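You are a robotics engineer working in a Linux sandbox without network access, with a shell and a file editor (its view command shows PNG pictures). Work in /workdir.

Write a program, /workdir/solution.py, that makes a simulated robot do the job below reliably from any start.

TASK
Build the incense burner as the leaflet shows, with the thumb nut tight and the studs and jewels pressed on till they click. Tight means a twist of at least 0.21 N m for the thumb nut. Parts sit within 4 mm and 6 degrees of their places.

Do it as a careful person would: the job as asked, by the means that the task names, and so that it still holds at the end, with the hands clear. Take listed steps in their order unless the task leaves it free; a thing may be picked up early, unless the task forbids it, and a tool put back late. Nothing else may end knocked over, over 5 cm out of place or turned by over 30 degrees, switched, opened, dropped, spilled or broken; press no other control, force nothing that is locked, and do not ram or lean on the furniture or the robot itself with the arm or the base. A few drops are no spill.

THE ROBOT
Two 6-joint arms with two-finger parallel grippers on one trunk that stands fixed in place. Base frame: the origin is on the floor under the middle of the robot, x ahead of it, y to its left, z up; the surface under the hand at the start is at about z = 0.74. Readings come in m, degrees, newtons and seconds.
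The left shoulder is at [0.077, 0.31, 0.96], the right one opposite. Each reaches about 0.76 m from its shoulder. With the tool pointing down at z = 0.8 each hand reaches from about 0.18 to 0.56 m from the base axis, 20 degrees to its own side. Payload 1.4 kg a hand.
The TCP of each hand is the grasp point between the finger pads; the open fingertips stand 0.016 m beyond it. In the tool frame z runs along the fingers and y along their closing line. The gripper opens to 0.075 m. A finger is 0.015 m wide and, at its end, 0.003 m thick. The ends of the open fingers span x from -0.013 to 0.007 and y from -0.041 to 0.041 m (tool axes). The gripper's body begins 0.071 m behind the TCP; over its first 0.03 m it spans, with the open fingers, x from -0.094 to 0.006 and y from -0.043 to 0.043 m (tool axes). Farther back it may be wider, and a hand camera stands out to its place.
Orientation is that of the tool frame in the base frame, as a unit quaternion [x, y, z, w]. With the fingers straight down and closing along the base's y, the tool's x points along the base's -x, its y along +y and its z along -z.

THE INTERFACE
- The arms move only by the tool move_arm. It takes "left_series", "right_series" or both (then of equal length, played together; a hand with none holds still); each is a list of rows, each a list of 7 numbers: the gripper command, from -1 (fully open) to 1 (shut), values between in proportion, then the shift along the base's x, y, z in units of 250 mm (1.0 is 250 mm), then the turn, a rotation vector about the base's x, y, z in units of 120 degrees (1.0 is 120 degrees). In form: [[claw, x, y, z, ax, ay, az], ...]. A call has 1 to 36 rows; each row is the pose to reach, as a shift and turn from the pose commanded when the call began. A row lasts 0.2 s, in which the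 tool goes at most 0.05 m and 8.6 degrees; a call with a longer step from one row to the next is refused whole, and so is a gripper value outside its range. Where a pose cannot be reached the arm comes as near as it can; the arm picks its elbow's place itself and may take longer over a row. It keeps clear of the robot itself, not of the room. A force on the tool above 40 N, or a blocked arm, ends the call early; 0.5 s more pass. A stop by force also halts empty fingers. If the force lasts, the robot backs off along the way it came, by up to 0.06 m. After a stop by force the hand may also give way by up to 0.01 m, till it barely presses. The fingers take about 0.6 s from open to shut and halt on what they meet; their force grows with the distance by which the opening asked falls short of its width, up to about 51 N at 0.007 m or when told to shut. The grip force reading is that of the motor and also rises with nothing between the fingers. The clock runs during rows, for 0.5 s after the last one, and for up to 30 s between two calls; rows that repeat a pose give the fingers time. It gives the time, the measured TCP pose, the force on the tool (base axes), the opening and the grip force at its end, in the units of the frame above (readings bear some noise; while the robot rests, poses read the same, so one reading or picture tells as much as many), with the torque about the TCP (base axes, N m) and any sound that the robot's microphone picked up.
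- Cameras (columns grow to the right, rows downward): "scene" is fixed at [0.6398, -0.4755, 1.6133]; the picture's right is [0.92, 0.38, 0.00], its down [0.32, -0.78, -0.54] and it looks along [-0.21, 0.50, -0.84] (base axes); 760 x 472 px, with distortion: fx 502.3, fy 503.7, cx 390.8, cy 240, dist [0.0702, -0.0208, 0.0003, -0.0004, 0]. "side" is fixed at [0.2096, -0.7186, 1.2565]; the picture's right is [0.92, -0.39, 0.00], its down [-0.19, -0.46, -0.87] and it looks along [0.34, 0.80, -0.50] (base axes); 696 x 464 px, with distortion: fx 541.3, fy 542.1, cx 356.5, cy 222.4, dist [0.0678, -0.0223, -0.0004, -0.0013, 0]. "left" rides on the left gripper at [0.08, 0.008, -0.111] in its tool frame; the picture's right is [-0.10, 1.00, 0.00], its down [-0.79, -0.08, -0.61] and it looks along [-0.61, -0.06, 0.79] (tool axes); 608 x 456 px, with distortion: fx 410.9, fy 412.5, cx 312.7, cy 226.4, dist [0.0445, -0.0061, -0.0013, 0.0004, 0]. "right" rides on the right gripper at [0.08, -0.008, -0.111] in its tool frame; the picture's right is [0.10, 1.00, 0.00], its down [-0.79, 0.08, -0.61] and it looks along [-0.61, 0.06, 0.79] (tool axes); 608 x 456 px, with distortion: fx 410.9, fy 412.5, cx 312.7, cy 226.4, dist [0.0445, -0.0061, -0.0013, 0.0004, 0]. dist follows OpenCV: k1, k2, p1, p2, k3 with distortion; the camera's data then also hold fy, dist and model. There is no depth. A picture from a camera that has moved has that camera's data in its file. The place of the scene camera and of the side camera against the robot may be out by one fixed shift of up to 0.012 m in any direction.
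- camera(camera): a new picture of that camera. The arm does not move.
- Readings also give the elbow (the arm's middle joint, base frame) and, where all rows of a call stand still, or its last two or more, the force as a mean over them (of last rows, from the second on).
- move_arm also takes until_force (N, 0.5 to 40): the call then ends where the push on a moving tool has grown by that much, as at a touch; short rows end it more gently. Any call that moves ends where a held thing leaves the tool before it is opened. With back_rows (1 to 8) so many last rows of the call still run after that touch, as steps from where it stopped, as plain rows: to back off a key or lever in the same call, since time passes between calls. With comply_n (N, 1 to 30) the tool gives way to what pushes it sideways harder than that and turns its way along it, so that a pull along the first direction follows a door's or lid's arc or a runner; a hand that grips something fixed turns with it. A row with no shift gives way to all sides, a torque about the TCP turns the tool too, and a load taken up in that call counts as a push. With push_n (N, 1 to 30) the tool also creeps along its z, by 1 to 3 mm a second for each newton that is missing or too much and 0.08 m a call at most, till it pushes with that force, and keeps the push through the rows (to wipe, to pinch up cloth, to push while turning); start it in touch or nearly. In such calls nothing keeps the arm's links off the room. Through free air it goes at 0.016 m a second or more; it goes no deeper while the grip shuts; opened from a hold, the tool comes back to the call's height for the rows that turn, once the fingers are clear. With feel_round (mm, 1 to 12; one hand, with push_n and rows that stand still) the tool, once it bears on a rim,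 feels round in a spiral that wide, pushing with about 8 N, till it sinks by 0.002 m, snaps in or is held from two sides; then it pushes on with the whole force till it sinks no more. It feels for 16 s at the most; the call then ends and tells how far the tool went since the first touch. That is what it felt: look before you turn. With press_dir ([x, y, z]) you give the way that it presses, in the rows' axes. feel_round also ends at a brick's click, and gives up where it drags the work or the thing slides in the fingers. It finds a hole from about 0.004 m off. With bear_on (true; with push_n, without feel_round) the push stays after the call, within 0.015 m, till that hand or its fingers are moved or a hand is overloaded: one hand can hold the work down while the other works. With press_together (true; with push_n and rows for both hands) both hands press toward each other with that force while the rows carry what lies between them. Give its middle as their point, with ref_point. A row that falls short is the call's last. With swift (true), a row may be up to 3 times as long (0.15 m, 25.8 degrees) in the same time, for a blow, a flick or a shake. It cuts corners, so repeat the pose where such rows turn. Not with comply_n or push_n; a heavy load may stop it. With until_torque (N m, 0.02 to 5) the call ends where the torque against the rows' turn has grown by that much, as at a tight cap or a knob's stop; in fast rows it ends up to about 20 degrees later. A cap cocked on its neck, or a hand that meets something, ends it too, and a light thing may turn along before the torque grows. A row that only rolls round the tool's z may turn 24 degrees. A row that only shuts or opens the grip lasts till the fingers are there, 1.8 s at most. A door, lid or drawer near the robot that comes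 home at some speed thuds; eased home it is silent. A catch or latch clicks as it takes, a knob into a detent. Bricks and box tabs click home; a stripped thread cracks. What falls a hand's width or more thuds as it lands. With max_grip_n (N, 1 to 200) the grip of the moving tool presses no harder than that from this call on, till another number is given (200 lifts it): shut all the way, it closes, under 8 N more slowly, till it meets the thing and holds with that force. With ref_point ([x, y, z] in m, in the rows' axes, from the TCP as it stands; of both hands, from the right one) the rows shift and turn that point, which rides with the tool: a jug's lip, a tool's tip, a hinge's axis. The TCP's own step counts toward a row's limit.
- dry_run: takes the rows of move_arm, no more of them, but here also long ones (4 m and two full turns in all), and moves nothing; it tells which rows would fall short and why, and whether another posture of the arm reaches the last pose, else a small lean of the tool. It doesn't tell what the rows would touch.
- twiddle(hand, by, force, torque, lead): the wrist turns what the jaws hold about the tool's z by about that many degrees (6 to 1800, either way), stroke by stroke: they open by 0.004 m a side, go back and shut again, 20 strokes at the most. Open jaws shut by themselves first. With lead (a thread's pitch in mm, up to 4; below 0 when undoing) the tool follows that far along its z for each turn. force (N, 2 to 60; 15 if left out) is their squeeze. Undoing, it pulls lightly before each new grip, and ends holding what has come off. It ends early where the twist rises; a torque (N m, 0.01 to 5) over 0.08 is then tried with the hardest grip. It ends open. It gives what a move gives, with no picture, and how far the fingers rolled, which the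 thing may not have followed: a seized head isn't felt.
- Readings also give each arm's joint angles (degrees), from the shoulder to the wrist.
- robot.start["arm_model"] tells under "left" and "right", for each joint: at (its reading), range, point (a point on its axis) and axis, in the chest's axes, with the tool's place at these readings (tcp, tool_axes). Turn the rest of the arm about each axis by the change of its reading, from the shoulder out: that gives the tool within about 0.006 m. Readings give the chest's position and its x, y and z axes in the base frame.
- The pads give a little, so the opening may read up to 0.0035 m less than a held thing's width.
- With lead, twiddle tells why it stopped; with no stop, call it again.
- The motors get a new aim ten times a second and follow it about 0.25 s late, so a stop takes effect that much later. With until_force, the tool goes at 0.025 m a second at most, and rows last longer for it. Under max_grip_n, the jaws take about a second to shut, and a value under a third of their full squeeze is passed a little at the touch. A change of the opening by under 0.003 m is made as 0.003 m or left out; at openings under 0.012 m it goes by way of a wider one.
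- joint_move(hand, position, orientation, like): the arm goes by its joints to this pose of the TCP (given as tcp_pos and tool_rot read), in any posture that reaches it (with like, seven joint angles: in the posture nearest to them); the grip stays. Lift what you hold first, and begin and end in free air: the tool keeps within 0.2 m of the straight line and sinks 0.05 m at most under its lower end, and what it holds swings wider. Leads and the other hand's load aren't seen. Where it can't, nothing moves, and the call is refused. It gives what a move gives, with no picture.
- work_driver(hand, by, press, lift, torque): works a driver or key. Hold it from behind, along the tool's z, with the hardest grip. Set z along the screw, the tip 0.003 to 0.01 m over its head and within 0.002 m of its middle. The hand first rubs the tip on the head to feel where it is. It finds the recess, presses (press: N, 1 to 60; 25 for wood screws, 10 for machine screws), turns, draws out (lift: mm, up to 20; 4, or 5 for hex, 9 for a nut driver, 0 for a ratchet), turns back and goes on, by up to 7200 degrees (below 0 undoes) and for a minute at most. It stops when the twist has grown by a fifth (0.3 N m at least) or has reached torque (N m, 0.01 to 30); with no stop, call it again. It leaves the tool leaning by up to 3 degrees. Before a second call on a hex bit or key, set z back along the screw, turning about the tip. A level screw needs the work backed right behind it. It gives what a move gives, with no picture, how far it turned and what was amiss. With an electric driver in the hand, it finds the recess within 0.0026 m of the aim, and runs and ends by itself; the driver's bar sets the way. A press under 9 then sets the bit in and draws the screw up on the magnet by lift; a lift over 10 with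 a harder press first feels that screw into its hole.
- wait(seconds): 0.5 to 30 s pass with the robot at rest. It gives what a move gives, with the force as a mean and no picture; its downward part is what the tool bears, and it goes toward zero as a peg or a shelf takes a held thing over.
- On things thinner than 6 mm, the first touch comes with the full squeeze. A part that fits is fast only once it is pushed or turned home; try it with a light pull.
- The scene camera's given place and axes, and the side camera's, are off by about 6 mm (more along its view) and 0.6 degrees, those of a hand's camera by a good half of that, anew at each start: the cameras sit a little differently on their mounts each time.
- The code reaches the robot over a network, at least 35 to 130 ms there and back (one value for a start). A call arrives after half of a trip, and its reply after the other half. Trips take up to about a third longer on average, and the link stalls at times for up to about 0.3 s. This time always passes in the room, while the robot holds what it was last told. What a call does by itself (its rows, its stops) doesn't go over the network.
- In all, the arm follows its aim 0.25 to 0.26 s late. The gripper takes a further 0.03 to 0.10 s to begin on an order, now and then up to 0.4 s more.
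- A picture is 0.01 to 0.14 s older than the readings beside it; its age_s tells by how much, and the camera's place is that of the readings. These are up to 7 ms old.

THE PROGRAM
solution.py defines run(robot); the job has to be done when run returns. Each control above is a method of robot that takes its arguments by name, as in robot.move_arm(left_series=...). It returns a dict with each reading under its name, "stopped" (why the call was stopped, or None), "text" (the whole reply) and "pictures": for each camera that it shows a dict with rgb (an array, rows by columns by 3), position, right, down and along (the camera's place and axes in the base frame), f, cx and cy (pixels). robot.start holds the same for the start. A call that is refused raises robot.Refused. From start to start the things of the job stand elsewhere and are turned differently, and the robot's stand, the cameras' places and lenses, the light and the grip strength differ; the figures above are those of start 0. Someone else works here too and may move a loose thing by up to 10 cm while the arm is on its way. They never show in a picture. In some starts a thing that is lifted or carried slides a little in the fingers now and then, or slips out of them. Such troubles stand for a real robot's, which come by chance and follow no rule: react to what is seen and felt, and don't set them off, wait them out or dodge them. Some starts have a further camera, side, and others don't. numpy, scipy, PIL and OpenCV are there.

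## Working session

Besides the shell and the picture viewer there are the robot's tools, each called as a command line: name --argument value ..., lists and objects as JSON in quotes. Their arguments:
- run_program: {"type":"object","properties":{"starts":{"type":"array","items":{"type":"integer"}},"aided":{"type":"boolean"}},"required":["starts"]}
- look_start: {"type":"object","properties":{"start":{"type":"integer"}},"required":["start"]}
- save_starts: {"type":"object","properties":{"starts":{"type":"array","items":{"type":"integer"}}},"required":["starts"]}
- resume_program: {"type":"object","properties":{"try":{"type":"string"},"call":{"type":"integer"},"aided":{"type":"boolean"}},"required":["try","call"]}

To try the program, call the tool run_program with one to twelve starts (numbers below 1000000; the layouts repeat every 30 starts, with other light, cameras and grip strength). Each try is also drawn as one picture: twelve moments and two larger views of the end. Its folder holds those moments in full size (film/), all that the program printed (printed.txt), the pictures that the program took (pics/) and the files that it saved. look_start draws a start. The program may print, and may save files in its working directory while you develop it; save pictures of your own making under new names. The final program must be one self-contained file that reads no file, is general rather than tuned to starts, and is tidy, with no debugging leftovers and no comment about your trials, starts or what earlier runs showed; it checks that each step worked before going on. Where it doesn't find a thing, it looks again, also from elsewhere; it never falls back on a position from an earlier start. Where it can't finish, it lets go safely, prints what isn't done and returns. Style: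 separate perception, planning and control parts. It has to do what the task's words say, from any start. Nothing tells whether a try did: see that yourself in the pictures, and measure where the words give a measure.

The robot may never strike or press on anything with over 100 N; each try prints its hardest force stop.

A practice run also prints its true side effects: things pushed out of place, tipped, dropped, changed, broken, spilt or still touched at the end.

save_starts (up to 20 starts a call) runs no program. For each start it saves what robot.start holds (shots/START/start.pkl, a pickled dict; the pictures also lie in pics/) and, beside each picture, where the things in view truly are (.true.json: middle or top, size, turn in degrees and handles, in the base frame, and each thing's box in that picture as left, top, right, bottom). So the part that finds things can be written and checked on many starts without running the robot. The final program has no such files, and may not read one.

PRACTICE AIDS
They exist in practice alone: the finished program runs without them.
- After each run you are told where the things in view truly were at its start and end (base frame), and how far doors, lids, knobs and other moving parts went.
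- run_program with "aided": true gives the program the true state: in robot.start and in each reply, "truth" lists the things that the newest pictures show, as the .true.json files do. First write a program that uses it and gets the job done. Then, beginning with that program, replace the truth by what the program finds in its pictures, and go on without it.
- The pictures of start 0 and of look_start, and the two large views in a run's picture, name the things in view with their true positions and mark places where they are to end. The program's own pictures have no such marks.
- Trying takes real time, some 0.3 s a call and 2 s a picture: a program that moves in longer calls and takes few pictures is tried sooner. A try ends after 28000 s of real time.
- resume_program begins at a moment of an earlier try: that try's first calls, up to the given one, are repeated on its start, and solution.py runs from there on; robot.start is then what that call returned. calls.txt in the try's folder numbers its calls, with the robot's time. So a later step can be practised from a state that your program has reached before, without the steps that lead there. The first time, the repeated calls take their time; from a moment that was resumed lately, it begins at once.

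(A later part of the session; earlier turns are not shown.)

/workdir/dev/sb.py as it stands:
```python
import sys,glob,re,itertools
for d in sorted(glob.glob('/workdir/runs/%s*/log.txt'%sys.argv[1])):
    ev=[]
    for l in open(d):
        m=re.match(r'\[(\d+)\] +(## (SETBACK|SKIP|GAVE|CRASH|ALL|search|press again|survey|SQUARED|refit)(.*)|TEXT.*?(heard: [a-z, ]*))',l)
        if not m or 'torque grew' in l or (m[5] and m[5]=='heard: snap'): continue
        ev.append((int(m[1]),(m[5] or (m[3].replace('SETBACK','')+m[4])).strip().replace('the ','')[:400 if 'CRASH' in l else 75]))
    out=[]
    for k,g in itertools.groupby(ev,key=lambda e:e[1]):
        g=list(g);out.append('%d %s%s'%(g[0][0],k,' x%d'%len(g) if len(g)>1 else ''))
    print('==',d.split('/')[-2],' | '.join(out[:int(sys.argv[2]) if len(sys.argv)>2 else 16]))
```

```bash
cd /workdir && cat src/c_parts.py src/f_detect.py src/k_arms.py
```

```text
STUD_SEAT = at_mm(58, 58, 19.7)
JEWEL_SEAT = at_mm(33.4, 0, 30.7) @ turn_y(37)
WINDOW = at_mm(38, 0, 50) @ turn_y(96.3)


def body_rim(inset):
    corners = [(43.5, inset - 43.5, 99.7), (43.5, -33, 99.7), (42.4, -22, 89.6)]
    line = np.array(corners + [(x, -y, z) for x, y, z in corners[::-1]]) - [inset, 0, 0]
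    return line * MM, UP


SHAPES = {shape.name: shape for shape in [
    Shape('foot', [Solid('square', WOOD, [(0, 0), (72, 0), (72, 7), (70, 7), (70, 19.7), (47.7, 19.7), (16, 44), (0, 44)]),
                   rod('square', GREY, 5.9, 44, 143.5), rod('round', GREY, 2.9, 143.5, 164),
                   rod('round', BRASS, 2.2, 0, 5.7, pose=JEWEL_SEAT, fourfold=True)],
          [(circle(2.6, STUD_SEAT), UP)], period=90, coloured=(-1, 40 * MM)),
    Shape('stud', [Solid('round', BRASS, [(0, -10), (1.2, -10), (2.2, -9), (2.2, 0), (0, 0)], crisp=False),
                   Solid('round', BRASS, [(0, 0), (7, 0), (7, 7.6), (0.3, 12), (0, 12)])]),
    Shape('jewel', [rod('round', BRASS, 8, 0, 8),
                    Solid('round', RED, [(0, 8), (7.1, 8), (3.9, 12), (0, 12)], crisp=False)]),
    Shape('band', [bored(BRASS, 9, [(14, 0), (18.8, 1.3), (18.8, 8.7), (14, 10)])]),
    Shape('bead', [bored(CREAM, 8.9, [(11.3, 0), (17.5, 3.3), (21.7, 8), (23.8, 12.5), (23.8, 19.5), (21.7, 24),
                                      (17.5, 28.7), (11.3, 32)], 0.4)]),
    Shape('neck', [bored(WOOD, 8.9, [(13, 0), (13, 8), (27.7, 14.7), (27.7, 24)])]),
    Shape('capital', [Solid('square', WOOD, [(6.5, 0), (41.7, 0), (42, 10), (23.4, 10), (23.5, 26), (6.5, 26)])],
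          period=90),
    Shape('washer', [bored(GREY, 3.4, [(12.9, 0), (12.9, 6)])], coloured=(5 * MM, 1)),
    Shape('nut', [rod('round', GREY, 14.4, 6.5, 14.6, bore=3.2), rod('round', GREY, 6, 0, 6.5, bore=3.2, outlined=False)],
          coloured=(14 * MM, 1)),
    Shape('body', [Solid('square', CREAM, [(24.6, 0), (32.3, 0), (42.4, 89.6), (34.7, 89.6)]),
                   rod('square', CREAM, 3, 89.6, 99, pose=at_mm(39.5, 37, 0), stretch=2, fourfold=True, outlined=False)],
          [body_rim(0), body_rim(7.7), (circle(10.8, WINDOW), WINDOW[:3, 2])], period=90, edges_below=88 * MM),
    Shape('liner', [Solid('square', BRASS, [(0, 0), (25.4, 0), (29.2, 36), (28.2, 36), (24.6, 1.5), (0, 1.5)]),
                    rod('square', BRASS, 7.4, 35, 36, pose=at_mm(36.6, 0, 0), stretch=7.8, fourfold=True)], period=90),
    Shape('grate', [rod('round', GREY, 21, 0, 1.5), rod('round', GREY, 4, 1.5, 9, outlined=False),
                    rod('round', GREY, 6.3, 9, 21)]),
    Shape('lid', [Solid('square', BRASS, [(0, 0), (26, 0), (26, 7.6), (30.5, 7.6), (30.5, 8.2), (7.9, 30), (0, 30)]),
                  Solid('round', BRASS, [(0, 30), (5.4, 30), (5.4, 34), (8.7, 36.4), (8.7, 46.8), (0.5, 53), (0, 53)])],
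          period=90),
    Shape('strip', [rod('square', CREAM, 15, 0, 12, stretch=65)], period=180),
]}
COUNTS = {name: {'stud': 4, 'jewel': 4, 'band': 2}.get(name, 1) for name in SHAPES}


# =============================================================================
# Perception: finding parts on the table
# =============================================================================

WORK_AREA = np.array([[0.14, -0.64], [0.84, 0.78]])

# Where each material lies in (log red/green, log blue/green), counted from the table's colour.
MATERIAL_CHROMA = {
    TABLE: [(-0.2, 0.06), (0.03, 0.03), (0.02, -0.05), (-0.2, -0.15)],
    BRASS: [(0.12, -0.36), (0.22, -1.6), (1.0, -1.6), (0.52, -0.62), (0.3, -0.42)],
    WOOD: [(0.36, -0.1), (0.58, -0.12), (0.8, -0.5), (0.68, -0.48), (0.5, -0.24)],
    CREAM: [(0.24, -0.16), (0.33, -0.16), (0.5, -0.48), (0.38, -0.46), (0.2, -0.27)],
    RED: [(0.75, 0.1), (2.4, 0.4), (2.4, -0.6), (0.95, -0.45)],
    GREY: [(0.14, 0.03), (0.3, 0.03), (0.3, -0.07), (0.14, -0.05)],
}

# How a part may lie: the angle of its axis from the vertical; the later ones only after a fall.
USUAL_TILTS = {'stud': (145, 90)}
FALLEN_TILTS = {'stud': (63,), 'jewel': (90, 128, 180), 'band': (90,), 'bead': (45, 90), 'neck': (45, 180),
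                'capital': (40, 139, 180), 'nut': (40, 90, 180), 'body': (96.3, 180), 'liner': (62, 180),
                'grate': (127, 180), 'lid': (58, 119)}


def _likeness_table():
    layers = []
    for corners in MATERIAL_CHROMA.values():
        outside = np.ones((300, 300), np.uint8)
        cv2.fillPoly(outside, [np.round((np.array(corners) + [0.5, 2.0]) * 100).astype(np.int32)], 0)
        layers.append(np.exp(-0.5 * (cv2.distanceTransform(outside, cv2.DIST_L2, 5) / 4.5) ** 2))
    return np.stack(layers, -1)


LIKENESS = _likeness_table()


def resting(shape, tilt, yaw):
    """The pose of a part that lies on the table with its middle over the origin."""
    pose = turn_z(yaw) @ turn_y(tilt)
    middle = apply(pose, shape.centre)
    return moved(pose, [-middle[0], -middle[1], TABLE_Z - apply(pose, np.concatenate(shape.hulls))[:, 2].min()])


def lying_spread(shape, pose, shift_mm, turn_deg):
    """Covariance of a part that lies on the table; the spin of an upright round part does not count."""
    spins = shape.period or abs(pose[2, 2]) < 0.98
    return np.diag(spread([shift_mm, shift_mm, 0.2], [0.15, 0.15, turn_deg if spins else 0.1]) ** 2)


class TableView:
    """What a picture shows of the table top, in terms of materials."""

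    DIRECTIONS = np.array([[math.cos(a), math.sin(a)] for a in np.arange(12) * math.pi / 6])

    def __init__(self, picture, camera, blocked):
        self.picture, self.camera = picture, camera
        self.pixels = np.stack(np.meshgrid(np.arange(picture.width), np.arange(picture.height)), -1)
        self.rays = cv2.resize(picture.rays(self.pixels[::4, ::4] + 1.5), (picture.width, picture.height))
        ground = self.ground(self.rays)
        self.open = picture.shows(apply(inverse(camera), ground)) & ~blocked
        self.within = ((ground[..., :2] > WORK_AREA[0]) & (ground[..., :2] < WORK_AREA[1])).all(-1)
        logs = np.log(picture.rgb + 6)
        chroma = logs[..., ::2] - logs[..., 1:2]
        sample = chroma[self.open & self.within & (chroma[..., 0] < -0.07) & (np.abs(chroma[..., 1]) < 0.2)][::7]
        table = np.zeros(2)
        if len(sample) > 100:
            table = np.median(sample[sample[:, 0] < np.percentile(sample[:, 0], 15) + 0.08], 0)
        cells = np.clip((chroma - table + [0.505, 2.005]) * 100, 0, 299).astype(int)
        self.likeness = LIKENESS[cells[..., 1], cells[..., 0]]
        glare = 0.8 * (picture.rgb[..., 0] > 240)
        for material in (BRASS, CREAM, GREY):
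            self.likeness[..., material] = np.maximum(self.likeness[..., material], glare)
        red, brass = self.likeness[..., RED], self.likeness[..., BRASS]
        self.gem = np.maximum(red, brass * cv2.dilate(red, np.ones((15, 15), np.uint8)))

    def ground(self, rays, level=TABLE_Z):
        sight = rays @ self.camera[:3, :3].T
        return self.camera[:3, 3] + sight * (level - self.camera[2, 3]) / np.minimum(sight[..., 2:], -0.02)

    def to_pixels(self, points):
        return self.picture.project(apply(inverse(self.camera), points))

    def material(self, shape, tilt):
        return self.gem if shape.name == 'jewel' and tilt < 45 else self.likeness[..., shape.solids[0].colour]

    def colour_scores(self, material, clouds):
        """For each placed cloud: is it filled with the material, and is there bare table round it?"""
        pixels = self.to_pixels(clouds)
        hull = np.take_along_axis(pixels, (pixels @ self.DIRECTIONS.T).argmax(1)[..., None], 1)
        middle = (hull.max(1, keepdims=True) + hull.min(1, keepdims=True)) / 2
        border = np.concatenate([hull, (hull + np.roll(hull, 1, 1)) / 2], 1) - middle
        rings = ((material, np.concatenate([0.82 * border, 0.55 * border], 1)),
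                 (self.likeness[..., TABLE], 1.12 * border + 2.5 * unit(border)))
        score = 1.0
        for image, offsets in rings:
            valid = self.picture.lookup(self.open, middle + offsets)
            total = (self.picture.lookup(image, middle + offsets) * valid).sum(1)
            score = score * total / np.maximum(valid.sum(1), 0.65 * valid.shape[1])
        return score

    def colour_score(self, shape, pose):
        material = self.material(shape, angle_between(pose[:3, 2], UP))
        return float(self.colour_scores(material, apply(pose, shape.bulk)[None])[0])

    def places(self, shape, rest, rays):
        """The shifts that bring a resting part's bulk onto each ray."""
        cloud = apply(rest, shape.bulk)
        middle = (cloud.min(0) + cloud.max(0)) / 2
        return self.ground(rays, middle[2]) - middle

    def proposals(self, shape, tilt, wanted):
        """Pairs of a resting pose and a ray on which the colours suggest a part of this shape."""
        material = self.material(shape, tilt)
        seeds = self.pixels[self.open & self.within & (cv2.blur(material, (9, 9)) > 0.15)]
        rays = self.picture.lookup(self.rays, seeds)
        cells = np.round(self.ground(rays)[:, :2] / (min(shape.radius, 0.05) / 5)) @ [1, 4096]
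        rays = rays[np.unique(cells, return_index=True)[1]]
        span = shape.period if tilt in (0, 180) else 360
        yaws = np.arange(0, span or 1, 90 if shape.size < 0.02 else 15)
        found = []
        for yaw in yaws if len(rays) else ():
            rest = resting(shape, tilt, yaw)
            places = self.places(shape, rest, rays)
            scores = self.colour_scores(material, places[:, None] + apply(rest, shape.bulk))
            found += [(scores[i], rest, rays[i], places[i]) for i in np.flatnonzero(scores > 0.3)]
        kept = []
        for entry in sorted(found, key=lambda e: -e[0]):
            if len(kept) < wanted and all(norm(entry[3] - other[3]) > shape.radius for other in kept):
                kept.append(entry)
        return [entry[1:3] for entry in kept]

    def bare(self, points):
        """Which points lie where the picture shows nothing but table."""
        local = apply(inverse(self.camera), points)
        clear = self.open & (self.likeness[..., TABLE] > 0.6)
        return self.picture.shows(local) & self.picture.lookup(clear, self.picture.project(local))

    def cover(self, shape, pose):
        """Takes a part that has been recognised out of the search."""
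        mask = np.zeros(self.open.shape, np.uint8)
        for hull in shape.hulls:
            cv2.fillConvexPoly(mask, cv2.convexHull(self.to_pixels(apply(pose, hull)).astype(np.int32)), 1)
        self.open &= cv2.dilate(mask, np.ones((5, 5), np.uint8)) == 0


# =============================================================================
# Control: the arms
# =============================================================================


class Setback(Exception):
    """Something did not go as planned; the step can be tried again."""


def eased(count):
    u = np.arange(1, count + 1) / count
    return 0.3 * u + 0.7 * u * u * (3 - 2 * u)


class Arms:
    """Turns true poses into rows for the robot, and books its readings and pictures in the world."""

    ROW_SHIFT, ROW_TURN, ROWS = 0.045, math.radians(8), 18

    def __init__(self, robot, world):
        self.robot, self.world = robot, world
        self.read = {}
        self._book(robot.start)
        self.aim, self.commanded = dict(self.read), dict(self.read)
        self.push = {side: np.zeros(3) for side in SIDES}
        self.gap_asked = {side: hand.gap for side, hand in world.hands.items()}

    def _listen(self, reply):
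        for line in re.findall(r'heard.*', reply.get('text', '')):
            for sound in re.findall(r'snap|click|pop', line):
                self.world.hear(sound)
        return reply

    def _book(self, reply):
        self.reply = self._listen(reply)
        for side in SIDES:
            self.read[side] = pose_from_reading(reply[f'{side}_tcp_pos'], reply[f'{side}_tool_rot'])
            joints = solve_joints(side, self.read[side], -20)
            if joints is None:
                joints = joints_from_reading(side, reply[f'{side}_joint angles'])
            self.world.read_arm(side, joints, reply[f'{side}_finger_gap'])

    def _row_share(self, a, b):
        step = twist_between(a, b)
        return max(norm(step[:3]) / self.ROW_SHIFT, norm(step[3:]) / self.ROW_TURN)

    def _spaced(self, pose_at, least=1):
        """Poses along a path given over 0..1, near enough to each other for rows."""
        count = least
        while True:
            poses = [pose_at(u) for u in eased(count)]
            share = max(map(self._row_share, [pose_at(0.0)] + poses, poses))
            if share <= 1:
                return poses
            count = math.ceil(count * share)

    def _toward(self, side, aim, least=1):
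        start = self.aim[side]
        twist = twist_between(start, aim)
        return self._spaced(lambda u: twisted(start, u * twist), least)

    def _stages(self, side, aims, pushes):
        """Yields a command for each row, with the aim and the push that it serves."""
        last = self.commanded[side]
        for aim, push in zip(aims, pushes):
            joints = solve_joints(side, aim, -20) if push.any() else None
            command = aim if joints is None else tool_pose(side, leaning(side, joints, push))
            for share in np.linspace(0, 1, 2 + int(self._row_share(last, command) - 0.01))[1:]:
                yield twisted(last, share * twist_between(last, command)), aim, push
            last = command

    def send(self, side, aims, pushes=None, **options):
        claw = float(np.clip(1 - 2 * self.gap_asked[side] / FULL_GAP, -1, 1))
        stages = list(self._stages(side, aims, pushes or [self.push[side]] * len(aims)))
        for first in range(0, len(stages), self.ROWS):
            chunk = stages[first:first + self.ROWS]
            commands = [self.commanded[side]] + [stage[0] for stage in chunk]
            rows = [[claw] + (twist_between(commands[0], pose) / spread(250, 120)).tolist() for pose in commands[1:]]
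            try:
                self._book(self.robot.move_arm(**{f'{side}_series': rows}, **options))
            except self.robot.Refused as refusal:
                raise Setback(f'a move was refused ({refusal})') from refusal
            self.commanded[side], self.aim[side], self.push[side] = chunk[-1]
            if self.reply['stopped']:
                self._start_afresh(side)
                raise Setback(f'the {side} arm was stopped ({self.reply["stopped"]})')
            for row, short in re.findall(r'row (\d+):[^()]*?short by ([\d.]+) m', self.reply['text'])[-1:]:
                before, missed = commands[int(row) - 1:int(row) + 1]
                back = twist_between(missed, before)
                self.commanded[side] = twisted(missed, back * min(1.0, float(short) / (norm(back[:3]) + 1e-6)))
                _, self.aim[side], self.push[side] = chunk[int(row) - 1]
                raise Setback(f'the {side} arm falls short of its aim')

    def _start_afresh(self, side):
        self.aim[side] = self.commanded[side] = self.read[side]
        self.push[side] = np.zeros(3)

    def glide(self, side, aim, rows=1):
        aims = self._toward(side, aim, rows)
        self.send(side, aims + aims[-1:])

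    def bear(self, side, force, aim=None):
        """Eases the push of the pads on what they touch up or down to a force."""
        twist = twist_between(self.aim[side], self.aim[side] if aim is None else aim)
        shares = (0.2, 0.4, 0.6, 0.8, 1, 1, 1)
        self.send(side, [twisted(self.aim[side], u * twist) for u in shares],
                  [self.push[side] * (1 - u) + force * u for u in shares])

    def follow(self, side, route):
        """Goes through free air, by way of the postures of a route."""
        if self._row_share(self.commanded[side], self.read[side]) > 0.25:
            self._start_afresh(side)
        start, aims = self.world.hands[side].joints, []
        for a, b in zip([start] + route, route):
            aims += self._spaced(lambda u: tool_pose(side, a + (b - a) * u), 2)
        self.send(side, aims + aims[-1:])

    def relax(self, side):
        """Takes the strain off whatever the hand touches."""
        self.glide(side, self.read[side], 2)

    def joints_for(self, side, pose):
        joints = self.world.hands[side].joints_for(pose, -2)
        if joints is None:
            raise Setback(f'a pose is out of the {side} arm\'s reach')
        return joints

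    def aim_for(self, side, pose, gain=1.0):
        """The present aim, moved by what the tool is off a pose."""
        return twisted(self.aim[side], gain * twist_between(self.read[side], tool_pose(side, self.joints_for(side, pose))))

    def nudge(self, side, pose, gain=1.0):
        aim = self.aim_for(side, pose, gain)
        self.glide(side, aim, 1 + int(norm(aim[:3, 3] - self.aim[side][:3, 3]) / 0.012))

    def settle(self, side, pose, axis, sideways, lengthways, tries=8):
        """Nudges until the tool rests near enough to a pose, across and along an axis, or is blocked."""
        needed = self.aim_for(side, pose)
        for attempt in range(tries):
            error = twist_between(self.world.hands[side].pose, pose)
            along = error[:3] @ axis
            if abs(along) < lengthways and norm(error[:3] - along * axis) < sideways and norm(error[3:]) < 0.02:
                break
            if attempt and norm(self.aim[side][:3, 3] - needed[:3, 3]) > 12 * MM:
                break
            self.nudge(side, pose, 0.75 if attempt else 1.0)

    def turn(self, side, axis, angle, **options):
        """Turns the tool about the z axis of a pose, as far as the arm allows, with the push that it has."""
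        hand, postures = self.world.hands[side], []
        for each in np.linspace(0, angle, 2 + int(abs(angle) / 7)):
            joints = hand.joints_for(axis @ turn_z(each) @ inverse(axis) @ hand.pose, 3)
            if joints is None and postures:
                break
            postures.append(hand.joints if joints is None else joints)
        lead = twist_between(tool_pose(side, postures[0]), self.aim[side])
        self.send(side, [twisted(tool_pose(side, joints), lead) for joints in postures[1:] + postures[-1:]], **options)

    def set_gap(self, side, gap, **options):
        self.gap_asked[side] = gap
        self.send(side, [self.aim[side]] * 2, **options)

    def picture(self, name, data=None):
        picture = Picture(name, data or self._listen(self.robot.camera(camera=name))['pictures'][name])
        if name in SIDES:
            known = self.world.cameras.get(name)
            mount = known.local if known else inverse(self.read[name]) @ picture.nominal
            picture.mask_fingers(mount, self.world.hands[name].gap)
        return picture
```

```bash
cd /workdir && cat dev/hooks.py dev/x7.py dev/load.py; ls dev; python dev/sb.py 028 8 | cut -c1-200 | head -70
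```

```text
# ---------------------------------------------------------------- dev hooks
import pickle,time,sys,traceback,io
np.set_printoptions(precision=1,suppress=True,linewidth=220)
_LOG=open('log.txt','w',buffering=1)
_S=dict(call=0,pic=0,moves=[])
def log(*a): print('[%d]'%_S['call'],*a,file=_LOG)
def say(*a): log('##',*a)
class _Robot:
    def __init__(s,r): s._r=r;s.start=r.start;s.Refused=r.Refused
    def __getattr__(s,n):
        f=getattr(s._r,n)
        def g(**k):
            r=f(**k);_S['call']+=1
            if n!='camera':
                extra=[l for l in r['text'].split('\n') if l and 'allow' not in l and not l.startswith(('t:','left_','right_','chest','stops so'))]
                if extra or r['stopped']: log('   TEXT',n,r['stopped'],extra)
            if 't' in r: _S['t']=r['t']
            if 'truth' in r: _S['truth']=r['truth']
            return r
        return g
def _wrap(cls,name):
    def deco(f):
        old=getattr(cls,name);setattr(cls,name,lambda s,*a,**k:f(old,s,*a,**k))
    return deco
def mmdeg(t): return np.r_[t[:3]/MM,np.degrees(t[3:])]
@_wrap(Arms,'send')
def _(old,s,side,aims,*a,**k):
    a0,r0=s.aim[side],s.read[side]
    try: old(s,side,aims,*a,**k)
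    finally: _S['moves'].append((side,a0,r0,aims[-1],s.read[side],len(aims),sys._getframe(2).f_code.co_name,s.reply[side+'_force']))
@_wrap(Arms,'nudge')
def _(old,s,side,pose,*a,**k):
    e0=mmdeg(twist_between(pose,s.world.hands[side].pose));old(s,side,pose,*a,**k)
    log('      nudge',side[0],e0[:3],'->',mmdeg(twist_between(pose,s.world.hands[side].pose)),'F',s.reply[side+'_force'])
@_wrap(Setback,'__init__')
def _(old,s,*a): old(s,*a);say('SETBACK',*a)
def _trace(cls,name,pre=None,post=None):
    @_wrap(cls,name)
    def _(old,s,*a,**k):
        if pre: pre(s,*a,**k)
        r=old(s,*a,**k)
        if post: post(s,*a,**k)
        return r
def _at(tag): return lambda s,*a:log('   ',tag,s.thing.name,'AT',mmdeg(s.seat.error(s.thing))-[0,0,s.seat.gate/MM*(tag not in('home',)),0,0,0],'F',s.arms.reply[s.side+'_force'])
for _n in ('look','hover','sink','rub','bears_on_gate'): _trace(Fitting,_n,None,_at(_n))
def _tilt(g): return round(math.degrees(math.atan2(-g.tool[:3,0]@g.away,-g.tool[:3,2]@g.away)))
_trace(Fitting,'run',lambda s:say('fit',s.thing.name,s.side,'cost %.1f'%s.setting.cost,'tilt',_tilt(s.load.grasp),s.world.hands[s.side].joints_for(s.setting.tool).round()))
_trace(Fitting,'run',None,lambda s:say('DONE',s.thing.name,mmdeg(s.seat.error(s.thing)),'clicked'*(s.thing in s.world.clicked),'cpu %.0f'%time.process_time()))
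_trace(Job,'move',lambda s,o,w:o and say('move',w,o.side,'cost %.1f'%o.cost,'tilt',_tilt(o.grasp),(o.thing.middle/MM).round(),'to',(o.seat.pose[:3,3]/MM).round(),'passes' if o.passes else ''))
_trace(Job,'advance',lambda s,step,seats:checkpoint((s,),step.name))
_trace(Job,'press_home',lambda s,seat:(checkpoint((s,),'press'),say('press again',seat.name)))
_trace(Job,'tighten',lambda s,seat:checkpoint((s,),'screw'))
_trace(Job,'square_up',lambda s,seat:checkpoint((s,),'square'))
_trace(Arms,'turn',None,lambda s,side,ax,ang,**k: log('      turn %.0f'%ang,'torque',s.reply[side+'_wrist_torque'][2],'F',s.reply[side+'_force'],'roll %.0f'%s.world.hands[side].joints[5]))
_trace(Twisting,'look',None,lambda s:log('   foot',(s.world.foot.pose[:2,3]/MM).round(),'%.1f cap %.1f'%(heading(s.world.foot.pose[:3,0]),wrap(heading(s.world.named('capital')[0].local[:3,0]),90)),s.thing.name,mmdeg(s.seat.error(s.thing))))
_trace(Tightening,'run',lambda s:say('tighten',s.side),lambda s:say('TIGHT',mmdeg(s.seat.error(s.thing))))
_trace(Squaring,'run',lambda s:say('square',s.side,'%.1f'%s.askew),lambda s:say('SQUARED %.1f'%s.askew))
_trace(Skills,'pass_over',lambda s,side,m:say('pass cost %.1f'%m.cost,(m.giving[:3,3]/MM).round()))
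_trace(Skills,'search',lambda s,n:say('search',n))
_trace(Skills,'survey',None,lambda s:say('survey',[(t.name,round(float(t.evidence))) for t in s.world.things if t.evidence<8],s.world.missing()))
_trace(Arms,'bear',None,lambda s,side,f,*a:log('     lean',f,'F',s.reply[side+'_force']))
@_wrap(Arms,'set_gap')
def _(old,s,side,gap,**k):
    old(s,side,gap,**k);log('     gap',side[0],'%.1f -> %.1f'%(gap/MM,s.world.hands[side].gap/MM),s.reply[side+'_grasp_force'])
@_wrap(Arms,'picture')
def _(old,s,*a,**k):
    p=old(s,*a,**k);p.call=_S['call'];return p
def overlay(p,fit,name):
    pix=fit.outline.pixels;c=(pix.min(0)+pix.max(0))/2;r=max((pix.max(0)-pix.min(0)).max()/2+12,45)
    sc=160/r;M=np.array([[sc,0,160-c[0]*sc],[0,sc,160-c[1]*sc]])
    im=cv2.warpAffine((255*(np.clip(p.rgb[...,::-1],0,255)/255.)**.7).astype(np.uint8),M,(320,320),flags=cv2.INTER_CUBIC)
    for u,ok in zip(pix*sc+M[:,2],(np.abs(fit.misses)<1)&(fit.weights>.4)): cv2.circle(im,(int(u[0]*16),int(u[1]*16)),10,(0,255,0) if ok else (0,0,255),-1,cv2.LINE_AA,4)
    if p.name in SIDES: im=im[::-1,::-1].copy()
    cv2.putText(im,'%d %s %s %.2f s%.1f'%(p.call,p.name[0],name,fit.support,fit.surprise),(2,12),0,.45,(0,255,255),1)
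    os.makedirs('ov',exist_ok=True);cv2.imwrite('ov/%04d_%s.jpg'%(p.call,name),im)
@_wrap(World,'fit')
def _(old,s,p,t,*a,**k):
    fit=old(s,p,t,*a,**k)
    if fit is None: log('    fit',p.name,t.name,None)
    else:
        pose=t.shape.alike(s.cameras[p.name].pose@fit.pose,t.pose)
        log('    fit',p.name,t.name,'n%d sup %.2f surprise %.1f'%(fit.count,fit.support,fit.surprise),mmdeg(twist_between(t.pose,pose)));overlay(p,fit,t.name)
        if not a and fit.support>.4:
            C=inverse(s.cameras[p.name].pose);_S.setdefault('fits',[]).append((p.call,p.name,t.name,fit.pose,fit.support,p.mount,p.finger_gap,C@t.pose,isinstance(t.parent,Hand),[(o.name,C@o.pose) for o in s.things if o is not t and norm(o.middle-t.middle)<.2]))
    return fit
class _P(pickle.Pickler):
    def persistent_id(s,o):
        if isinstance(o,Shape): return ('shape',o.name)
        if isinstance(o,_Robot): return ('robot',0)
        if isinstance(o,type) and globals().get(o.__name__) is o: return ('class',o.__name__)
def checkpoint(obj,tag):
    os.makedirs('cp',exist_ok=True)
    with open('cp/%04d_%s_t%.1f.pkl'%(_S['call'],tag,_S.get('t',0)),'wb') as f: _P(f).dump((obj,_S['call']))
def restore(path,robot=None):
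    class U(pickle.Unpickler):
        def persistent_load(s,i): return SHAPES[i[1]] if i[0]=='shape' else robot if i[0]=='robot' else globals()[i[1]]
    obj,_S['call']=U(open(path,'rb')).load();return obj
def run(robot):
    try: experiment(_Robot(robot))
    except Exception: log("## CRASH",*[l.strip()[:90] for l in traceback.format_exc().splitlines() if not any(x in l for x in ("old","lambda",", in _","~~","^^"))][-5:]);print("crashed")
    log('cpu %.0f'%time.process_time());pickle.dump(_S['moves'],open('moves.pkl','wb'));pickle.dump(_S.get('fits'),open('fits.pkl','wb'))
Job.MOVES_PER_CHORE=6
def experiment(robot):
    if robot.start['t']>1: job=resume(robot)[0]
    else: job=Job(robot);job.skills.survey()
    while True:
        try: job.build();say('ALL DONE');break
        except Setback as e:
            if LEAFLET[0].name in('stud','jewel') and LEAFLET[0].name in str(e).split(':')[0]: say('SKIP');del LEAFLET[0]
            else: say('GAVE UP');break
    job.withdraw();checkpoint((job,),'end')
import glob,pickle,time,sys
for f in sorted(glob.glob('/workdir/src/*.py')): exec(compile(open(f).read(),f,'exec'))
np.set_printoptions(precision=2,suppress=True,linewidth=200)
def entries(run):
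    for t,c,r,l in pickle.load(open(f'/workdir/runs/{run}/log.pkl','rb')):
        p=Picture(c,r['pictures'][c]);p.raw=r['pictures'][c]['rgb'];p.tag=t;p.l=l;p.run=run
        if c in SIDES:
            p.tool=pose_from_reading(l[c+'_tcp_pos'],l[c+'_tool_rot']);p.q=joints_from_reading(c,l[c+'_joint angles'])
            p.mask_fingers(inverse(p.tool)@p.nominal,l[c+'_finger_gap'])
        yield p
def draw(p,pix,sc=3,pad=12,size=None,cols=None):
    lo=np.maximum(pix.min(0)-pad,0).astype(int);hi=np.minimum(pix.max(0)+pad,[p.width,p.height]).astype(int)
    if size: sc=size/max(hi-lo)
    im=(255*(np.clip(p.rgb[lo[1]:hi[1],lo[0]:hi[0],::-1],0,255)/255.)**.65).astype(np.uint8)
    im=cv2.resize(im,None,fx=sc,fy=sc,interpolation=cv2.INTER_CUBIC)
    for i,u in enumerate((pix-lo+.5)*sc-.5): cv2.circle(im,(int(u[0]*16),int(u[1]*16)),14,(0,255,0) if cols is None or cols[i] else (0,0,255),-1,cv2.LINE_AA,4)
    return im
def sheet(ims,cols,out='/workdir/dev/v.png'):
    h=max(i.shape[0] for i in ims); w=max(i.shape[1] for i in ims)
    ims=[cv2.copyMakeBorder(i,0,h-i.shape[0],0,w-i.shape[1],0) for i in ims]
    while len(ims)%cols: ims.append(np.zeros_like(ims[0]))
    cv2.imwrite(out,np.vstack([np.hstack(ims[i:i+cols]) for i in range(0,len(ims),cols)]))
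def label(im,t): cv2.putText(im,t,(2,12),0,.42,(0,255,255),1);return im
RUNS6=['006_start%d'%s for s in (0,1,3,7,9,17,21,44)]
exec(open('/workdir/dev/dims.py').read())
def viewer(p,shape):
    def at(T):
        m=shape.outline(inverse(T)[:3,3]);k=p.shows(apply(T,m[0]));return [c[k] for c in m]
    return at
def true_pose(t):
    n=NAMES[t['name']];c=t['centre']
    return shift(c[0],c[1],c[2]-t['size'][2]/2 if abs(c[2]-t['size'][2]/2-.74)>.002 else .74)@turn_z(t['yaw'])
def cam_prior(p,cam,T,sd=spread(4,2.5),own=spread(1,1)):
    L=lever(T[:3,3]-p.tool[:3,3]);C=L@np.diag(sd**2)@L.T+np.diag(own**2);A=twist_axes(cam[:3,:3].T);return A@C@A.T
def restore(path):
    class U(pickle.Unpickler):
        def persistent_load(s,i): return SHAPES[i[1]] if i[0]=='shape' else None if i[0]=='robot' else globals()[i[1]]
    return U(open(glob.glob(path)[0],'rb')).load()[0]
import json,functools
@functools.cache
def _index(run):
    d=glob.glob('/workdir/runs/'+run.replace('s','_start') if '_' not in run else '/workdir/runs/'+run)[0]
    calls=[int(l.split()[0]) for l in open(d+'/calls.txt') if 'camera' in l]
    fs=[f for f in sorted(glob.glob(d+'/pics/*.png'),key=lambda f:int(os.path.basename(f).split('_')[0])) if not os.path.basename(f).startswith('000')]
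    return d,dict(zip(calls[::-1],fs[::-1]))
def shot(run,call,mount=None,gap=None):
    f=_index(run)[1][call] if call else None;j=json.load(open(f[:-4]+'.json'));j['rgb']=cv2.imread(f)[...,::-1].copy()
    p=Picture(f[:-4].split('_')[-1],j);p.call=call
    if mount is not None: p.mask_fingers(mount,gap)
    return p
def fits(run): return pickle.load(open(_index(run)[0]+'/fits.pkl','rb')) or []
ba0.py
base0.py
build.sh
cal0.pkl
cal1.pkl
campose.pkl
campose.py
col.pkl
colstat.py
dims.py
e1.py
e2.py
e3.py
e4.py
e5.py
ed.py
errdata.pkl
errfield.py
errfit.py
f_1_open.png
f_1_shut.png
f_3_open.png
f_3_shut.png
fingers.py
fitdims.py
footviews.pkl
footviews.py
grid.py
hooks.py
kin_check.py
lg.sh
load.py
m0.png
m1.png
m2.png
m3.png
m4.png
mock.py
mock_extra.py
mont.py
montage.py
mounts.pkl
ortho.py
reach.py
sb.py
src_ctx3
src_ctx4
src_ctx5a
stats.py
survey_test.py
t1.py
t10.py
t11.py
t12.py
t13.py
t14.py
t15.py
t2.py
t3.py
t4.py
t5.py
t6.py
t7.py
t8.py
t9.py
v.png
v.py
v0.png
v1.png
v2.png
v_capital.png
v_nut.png
v_stud.png
viewplan.py
world_006_start0.pkl
world_006_start1.pkl
world_006_start17.pkl
world_006_start21.pkl
world_006_start3.pkl
world_006_start44.pkl
world_006_start7.pkl
world_006_start9.pkl
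x1.py
x2.py
x3.py
x4.py
x5.py
x6.py
x7.py
x8.py
xlib.py
== 028_start130 25 survey [('body', 7), ('stud', 6), ('stud', 3)] [] | 245 stud is not in fingers x3 | 269 stud is not where it was | 269 search stud | 309 fingers do not get round stud | 309 could no
== 028_start131 25 survey [('nut', 4), ('jewel', 4)] ['band', 'washer'] | 27 band is not where it was | 33 stud is not in fingers x5 | 69 could not fit 4 more stud: stud is not in fingers | 69 SKIP | 
== 028_start132 25 survey [('nut', 7), ('jewel', 6), ('jewel', 3)] ['neck'] | 185 stud is not where it was | 576 search neck x6 | 631 could not fit 1 more neck: stud is not where it was | 631 GAVE UP
== 028_start133 25 survey [('jewel', 7), ('nut', 6), ('stud', 5), ('jewel', 4), ('neck', 1)] [ | 106 stud is not in fingers | 113 stud is not where it was | 124 stud is not in fingers x2 | 247 search 
== 028_start134 25 survey [('stud', 8), ('stud', 7), ('band', 5), ('nut', 5)] [] | 327 press again jewel | 349 jewel is not where it was | 881 SQUARED 0.2 | 985 ALL DONE
== 028_start135 25 survey [('stud', 7), ('jewel', 6), ('bead', 6), ('nut', 5), ('stud', 5)] [] | 154 stud is not where it was | 427 jewel has missed its seat | 504 jewel is not on its seat | 606 searc
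== 028_start136 25 survey [('nut', 6), ('jewel', 6), ('stud', 5), ('washer', 4)] ['stud', 'lin | 32 stud is not in fingers | 37 stud is not where it was | 37 stud cannot be taken x4 | 37 could not fit
== 028_start137 25 survey [('jewel', 7), ('band', 6), ('stud', 4), ('jewel', 4), ('jewel', 2), | 195 stud is not in fingers | 251 stud is not where it was | 549 left arm was stopped (stopped in row 7 
```

```bash
cd /workdir && cat src/d_robot.py; cat dev/xlib.py dev/mock.py dev/ed.py dev/lg.sh dev/v.py dev/sb.py
```

```text
# =============================================================================
# The robot's model
# =============================================================================

SIDES = {'left': 1, 'right': -1}
OTHER = {'left': 'right', 'right': 'left'}
FULL_GAP = 75 * MM
PAD = np.array([0, 0, 11]) * MM
ARM_GUARD = 38 * MM  # the robot keeps its arms this far apart, all but the fingers
BODY_GUARD = 18 * MM  # and this far from its body

# Joints: base turn, shoulder, elbow, wrist pitch, wrist yaw, wrist roll.
JOINT_LOW = np.array([-100.0, -60, 22, -88, -80, -118])
JOINT_HIGH = np.array([100.0, 118, 172, 88, 80, 118])
SHOULDER_OUT, UPPER_ARM, WRIST_LINK = 0.02, 0.264, 0.074
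FOREARM, FOREARM_KINK = math.hypot(0.245, 0.06), math.atan2(0.06, 0.245)
WRIST_TO_TCP = np.array([0.044, 0.0, 0.1663])
LINK_MASSES = np.array([0.0, 1.2, 0.85, 0.46, 0.35, 0.6])
JOINT_STIFFNESS = np.array([80.0, 80, 80, 10, 10, 10])  # N m per radian of the motors
JOINT_SAG = np.array([0.04, 0.04, 0.06, 0.5, 0.8, 0.5])  # degrees per N m behind the encoders

# What a hand's camera sees of one finger's outline; y counts from the pad.
FINGER_OUTLINE = np.array([(-31.1, 0.8, -13.0), (-5.6, -0.2, 15.0), (5.5, 0.15, 16.3), (6.3, 2.6, 16.7),
                           (6.35, 7.5, -11.3), (6.5, 20.7, -43.4)]) * MM
FINGER_BASE = np.array([(6, 2, -71), (6, 25, -71), (6, 24, -52), (-60, 2, -55), (-60, 24, -58)]) * MM


def arm_base(side):
    return np.array([0.06, 0.3 * SIDES[side], 0.96])


def joints_from_reading(side, angles):
    sign = -SIDES[side]
    return np.array([sign * angles[0], angles[1], angles[3], angles[4], sign * (90 - angles[5]), sign * angles[6]])


def arm_chain(side, joints):
    """The tool's pose, a point on each joint's axis, and those axes."""
    turn, shoulder, elbow, pitch, yaw, roll = np.radians(joints)
    out = np.array([math.cos(turn), math.sin(turn), 0.0])
    across = np.array([-out[1], out[0], 0.0])

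    def slanting(angle):
        return out * math.sin(angle) + UP * math.cos(angle)

    link, link_up = slanting(shoulder + elbow + pitch), slanting(shoulder + elbow + pitch - math.pi / 2)
    points = np.cumsum([arm_base(side), out * SHOULDER_OUT, slanting(shoulder) * UPPER_ARM,
                        slanting(shoulder + elbow - FOREARM_KINK) * FOREARM, link * WRIST_LINK, 0 * UP], 0)
    z, level_y = link * math.cos(yaw) + across * math.sin(yaw), across * math.cos(yaw) - link * math.sin(yaw)
    tool = np.eye(4)
    tool[:3, 0] = level_y * math.sin(roll) - link_up * math.cos(roll)
    tool[:3, 1] = level_y * math.cos(roll) + link_up * math.sin(roll)
    tool[:3, 2] = z
    tool[:3, 3] = points[5] + tool[:3, :3] @ WRIST_TO_TCP
    return tool, points, np.array([UP, across, across, across, link_up, z])


def tool_pose(side, joints):
    return arm_chain(side, joints)[0]


def arm_jacobian(side, joints):
    tool, points, axes = arm_chain(side, joints)
    return np.concatenate([np.cross(axes, tool[:3, 3] - points), axes], 1).T


def solve_joints(side, tool, margin=0.0):
    """Joint angles for a tool pose, or None if they come nearer than `margin` to a limit."""
    x, y, z = tool[:3, 3] - tool[:3, :3] @ WRIST_TO_TCP - arm_base(side)
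    turn = math.atan2(y, x)
    c, s = math.cos(turn), math.sin(turn)
    sideways = tool[1, :3] * c - tool[0, :3] * s
    yaw = math.asin(max(-1.0, min(1.0, sideways[2])))
    roll = math.atan2(sideways[0], sideways[1])
    dip = math.atan2(-tool[2, 2], tool[0, 2] * c + tool[1, 2] * s)
    reach, rise = math.hypot(x, y) - SHOULDER_OUT - WRIST_LINK * math.cos(dip), z + WRIST_LINK * math.sin(dip)
    cosine = (reach ** 2 + rise ** 2 - UPPER_ARM ** 2 - FOREARM ** 2) / (2 * UPPER_ARM * FOREARM)
    if abs(cosine) > 1:
        return None
    bend = math.acos(cosine)
    shoulder = math.atan2(reach, rise) - math.atan2(FOREARM * math.sin(bend), UPPER_ARM + FOREARM * cosine)
    elbow = bend + FOREARM_KINK
    joints = np.degrees([turn, shoulder, elbow, dip + math.pi / 2 - shoulder - elbow, yaw, roll])
    return joints if joint_margin(joints) >= margin else None


def joint_margin(joints):
    return min((joints - JOINT_LOW).min(), (JOINT_HIGH - joints).min())


def tool_attitude(azimuth, tilt):
    """Fingers down, then swung forward by `tilt`; the camera is behind them, seen along `azimuth`."""
    return turn_z(azimuth) @ turn_y(180 - tilt)


def leaning(side, joints, force):
    """The joints' aim with which the pads, kept where `joints` bring them, push with a force."""
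    pad = tool_pose(side, joints)[:3, :3] @ PAD
    torques = arm_jacobian(side, joints).T @ np.concatenate([force, np.cross(pad, force)])
    return joints + np.degrees(torques / JOINT_STIFFNESS) + JOINT_SAG * torques


def gravity_torques(side, joints):
    tool, points, axes = arm_chain(side, joints)
    centres = np.array([points[0], (points[1] + points[2]) / 2, (points[2] + points[3]) / 2, points[4],
                        apply(tool, [-0.044, 0, -0.136]), apply(tool, [-0.024, 0, -0.076])])
    weights = np.outer(LINK_MASSES, -9.81 * UP)
    return np.array([axes[j] @ np.cross(centres[j:] - points[j], weights[j:]).sum(0) for j in range(6)])


def _finger_balls():
    balls = []
    for z, back in ((14.8, -4.5), (11, -8), (6.5, -12), (1, -16.5), (-6, -22), (-15, -28), (-27, -36), (-43, -46),
                    (-59, -54)):
        radius = np.interp(-z, [-16, 11, 43, 59], [1.3, 3.75, 10.3, 12])
        count = math.ceil((6.4 - radius - back) / (1.3 * radius + 2)) + 1
        balls += [(x, radius, z, radius) for x in np.linspace(6.4 - radius, back, count)]
    return np.array(balls) * MM


# The hand as balls (x, y, z, radius): one finger, then its rail, motor, and camera on its stalk.
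FINGER_BALLS = _finger_balls()
FINGERS = 2 * len(FINGER_BALLS)
PALM_BALLS = np.array([(x, y, -87, 17) for x in (-10, -33, -56, -79) for y in (-33, -11, 11, 33)]
                      + [(-44, 0, z, 35) for z in (-125, -160)]
                      + [(12, 0, -148, 11), (34, 0, -141, 11), (56, 0, -134, 11), (86, 0, -121, 28)]) * MM


def hand_balls(gap, guard=0.0):
    finger = FINGER_BALLS + [0, gap / 2, 0, 0]
    return np.concatenate([finger, finger * [1, -1, 1, 1], PALM_BALLS + [0, 0, 0, guard]])


def link_balls(points, axes):
    """Balls round the elbow, the forearm, the wrist and the motor that stands out from it."""
    centres = np.concatenate([np.linspace(points[2], points[3], 6), np.linspace(points[3], points[4], 3)[1:],
                              [points[4] + 0.055 * axes[4]]])
    return np.column_stack([centres, np.full(len(centres), 0.045)])


def carried(pose, balls):
    return np.column_stack([apply(pose, balls[:, :3]), balls[:, 3]])


def arm_balls(side, joints, gap):
    tool, points, axes = arm_chain(side, joints)
    return np.concatenate([carried(tool, hand_balls(gap)), link_balls(points, axes)])


def body_distance(points):
    """From the robot's platform and shoulders."""
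    (x, y, z), base = points.T, arm_base('left')
    platform = np.hypot(np.maximum(x - 0.146, 0), np.maximum(np.abs(z - 0.835) - 0.025, 0))
    shoulders = np.maximum(np.hypot(x - base[0], np.abs(y) - base[1]), z - base[2]) - 0.045
    return np.minimum(platform, shoulders)


def body_room(side, joints, gap):
    """How much nearer to its own body the robot would let an arm's aim come."""
    balls = arm_balls(side, joints, gap)
    return (body_distance(balls[:, :3]) - balls[:, 3]).min() - BODY_GUARD


Skills.foot_astray=False
def resume(robot):
    import glob
    for d in sorted(glob.glob('/workdir/runs/*/cp'),reverse=True):
        for f in glob.glob(d+'/*.pkl'):
            if abs(float(f[:-4].split('_t')[-1] if '_t' in os.path.basename(f) else -9)-robot.start['t'])<3:
                try: o=restore(f,robot)
                except Exception: continue
                A=o[0].skills.arms
                if all(norm(A.read[h][:3,3]-robot.start[h+'_tcp_pos'])<.004 for h in SIDES):
                    log('resumed',f);A._book(robot.start);return o
    raise Exception('no checkpoint at %s'%robot.start['t'])
def go_on(robot,last=99,first=0):
    LEAFLET[:]=LEAFLET[first:last]
    if robot.start['t']>1:
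        job=resume(robot)[0];A=job.skills.arms
        if not hasattr(A,'push'): A.push={s:np.zeros(3) for s in SIDES};A.commanded=dict(A.aim);job.nut_tight=True
    else:
        job=Job(robot);job.skills.survey()
    job.build();return job
# offline smoke test of planner + job logic: mock.py CHECKPOINT_GLOB [first]   (perfect motion, no perception)
import glob,sys,os
paths=sorted(glob.glob(os.path.abspath(sys.argv[1])))
os.makedirs('/tmp/mock/%d'%os.getpid(),exist_ok=True);os.chdir('/tmp/mock/%d'%os.getpid())
for f in sorted(glob.glob('/workdir/src/*.py'))+['/workdir/dev/hooks.py']: exec(compile(open(f).read(),f,'exec'))
checkpoint=lambda *a:None
class Mock:
    class Refused(Exception): pass
    def __init__(s): s.start={};s.stop={};s.twist=0
    def move_arm(s,**k):
        A=s.job.skills.arms;w=A.world;r=dict(stopped=None,text='',t=0)
        for side in SIDES:
            pose,gap=A.read[side],w.hands[side].gap
            if side+'_series' in k:
                rows=np.array(k[side+'_series']);d=np.diff(np.r_[np.zeros((1,6)),rows[:,1:]],axis=0)
                if np.linalg.norm(d[:,:3],axis=1).max()>.2 or np.linalg.norm(d[:,3:],axis=1).max()>8.9/120*1.25: raise s.Refused('step')
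                for row in rows:
                    p=twisted(A.commanded[side],row[1:]*spread(250,120))
                    if solve_joints(side,p,-3) is None: r['text']='out of reach row 1: short by 0.01 m'
                    else: pose=p
                gap=(1-rows[-1,0])/2*FULL_GAP
                if abs(rows[-1,0])==1 and side in s.stop: gap=s.stop[side]
                if 13<norm(A.push[side])<15 and len(rows)==7: r['text']+='\nheard: snap'
                if 'until_torque' in k: r['stopped']='torque'
            q=cv2.Rodrigues(pose[:3,:3])[0][:,0];a=norm(q)
            r.update({side+'_tcp_pos':pose[:3,3],side+'_tool_rot':np.r_[q/a*math.sin(a/2),math.cos(a/2)],side+'_finger_gap':gap,side+'_force':[0,0,0],side+'_grasp_force':0,side+'_wrist_torque':[0,0,.5]})
        return r
@_wrap(Arms,'_stages')
def _(old,s,side,aims,pushes): return [(c,a,pushes[-1]) for c,a,_ in old(s,side,aims,[0*p for p in pushes])]
Arms.picture=lambda s,*a:None
ScrewFitting.LEAST_DEPTH=.002
World.track=lambda s,*a,**k:True
World.detect=World.map_table=World.rests_at=Fitting.bears_on_gate=lambda *a:None
@_wrap(Skills,'close_on')
def _(old,s,side,thing,grasp,*a): s.arms.robot._r.stop[side]=grasp.width;old(s,side,thing,grasp,*a)
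@_wrap(Tightening,'grip')
def _(old,s): s.arms.robot._r.stop[s.side]=s.grasp.width;old(s)
if os.path.exists('/workdir/dev/mock_extra.py'): exec(open('/workdir/dev/mock_extra.py').read())
for path in paths:
    name=path.split('/')[-3];_LOG=open('/tmp/mock/%s.txt'%name,'w',buffering=1);t0=time.process_time()
    m=Mock();job=m.job=restore(path,_Robot(m))[0];A=job.skills.arms
    A.free_lead={s:np.zeros(6) for s in SIDES};A.push={s:np.zeros(3) for s in SIDES};A.aim=dict(A.read);A.commanded=dict(A.aim)
    job.__dict__.setdefault('pressings',collections.Counter());job.world.__dict__.setdefault('clicked',set());job.__dict__.setdefault('nut_tight',False);job.skills.__dict__.setdefault('foot_astray',False)
    if 'prepare' in globals(): prepare(job)
    try: job.build();res='ok'
    except Setback as e: res='FAIL %s'%e
    except Exception: res=traceback.format_exc()[-600:]
    L=open('/tmp/mock/%s.txt'%name).read().split('\n')
    print(name,res,'calls',_S['call'],'cpu %.0f'%(time.process_time()-t0),'moves',sum('## move' in l for l in L),dict(collections.Counter(l.split('SETBACK')[1][:50] for l in L if 'SETBACK' in l and 'torque' not in l)),flush=True)
import glob
def _f(k): return glob.glob(f'/workdir/src/{k}*')[0] if len(k)<3 else '/workdir/'+k
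def sub(k,a,b,n=1):
    f=_f(k);s=open(f).read();assert s.count(a)>=1,(f,a);assert n==0 or s.count(a)==1,('many',f,a);open(f,'w').write(s.replace(a,b))
def span(k,a,b,new):
    f=_f(k);s=open(f).read();i=s.index(a);j=s.index(b,i+1) if b else len(s);open(f,'w').write(s[:i]+new+s[j:])
#!/bin/bash
# lg.sh run from to [exclude regex]
awk -v a=$2 -v b=$3 'match($0,/^\[[0-9]+\]/){n=substr($0,2,RLENGTH-2)+0} n>=a&&n<=b' /workdir/runs/$1/log.txt | grep -v "allow a turn\|~~\|\^^" | grep -v "${4:-zzzz}" | tr -s ' ' | sed 's/\[ /[/g;s/ \]/]/g;s/\. / /g;s/\.\]/]/g' | cut -c1-${W:-170} | head -${N:-70}
# usage: v.py cols run:item,item ...   item = CALL (raw picture, rotated upright) | CALL_name (overlay) 
import sys,glob,os,cv2,numpy as np
def raw(run,n):
    d=f'/workdir/runs/{run}';f=glob.glob(f'{d}/raw/{n:04d}_*.jpg')
    if not f:
        calls=[int(l.split()[0]) for l in open(d+'/calls.txt') if 'camera' in l]
        fs=[f for f in sorted(glob.glob(d+'/pics/*.png'),key=lambda f:int(os.path.basename(f).split('_')[0])) if not os.path.basename(f).startswith('000')];f=[fs[calls.index(n)-len(calls)]]
    im=cv2.imread(f[0]);im=(255*(im/255.)**.75).astype(np.uint8)
    if 'left' in f[0] or 'right' in f[0]: im=im[::-1,::-1].copy()
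    s=float(os.environ.get('H',320))/im.shape[0];im=cv2.resize(im,None,fx=s,fy=s,interpolation=cv2.INTER_AREA)
    cv2.putText(im,f'{run} {n}',(3,14),0,.5,(0,255,255),1);return im
ims=[]
for a in sys.argv[2:]:
    run,items=a.split(':');run=os.path.basename(glob.glob(f'/workdir/runs/{run.replace("s","_start")}')[0])
    for it in items.split(','):
        if '_' in it:
            n,name=it.split('_');ims+=[cv2.imread(f) for f in sorted(glob.glob(f'/workdir/runs/{run}/ov/{int(n):04d}_{name}*.jpg'))[:1]]
        else:
            try: ims.append(raw(run,int(it)))
            except Exception as e: print('no',it)
cols=int(sys.argv[1]);h=max(i.shape[0] for i in ims)
rows=[np.hstack([cv2.copyMakeBorder(i,0,h-i.shape[0],0,0,0) for i in ims[k:k+cols]]) for k in range(0,len(ims),cols)];w=max(r.shape[1] for r in rows)
cv2.imwrite('/workdir/dev/v.png',np.vstack([cv2.copyMakeBorder(r,0,0,0,w-r.shape[1],0) for r in rows]))
import sys,glob,re,itertools
for d in sorted(glob.glob('/workdir/runs/%s*/log.txt'%sys.argv[1])):
    ev=[]
    for l in open(d):
        m=re.match(r'\[(\d+)\] +(## (SETBACK|SKIP|GAVE|CRASH|ALL|search|press again|survey|SQUARED|refit)(.*)|TEXT.*?(heard: [a-z, ]*))',l)
        if not m or 'torque grew' in l or (m[5] and m[5]=='heard: snap'): continue
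        ev.append((int(m[1]),(m[5] or (m[3].replace('SETBACK','')+m[4])).strip().replace('the ','')[:400 if 'CRASH' in l else 75]))
    out=[]
    for k,g in itertools.groupby(ev,key=lambda e:e[1]):
        g=list(g);out.append('%d %s%s'%(g[0][0],k,' x%d'%len(g) if len(g)>1 else ''))
    print('==',d.split('/')[-2],' | '.join(out[:int(sys.argv[2]) if len(sys.argv)>2 else 16]))
```

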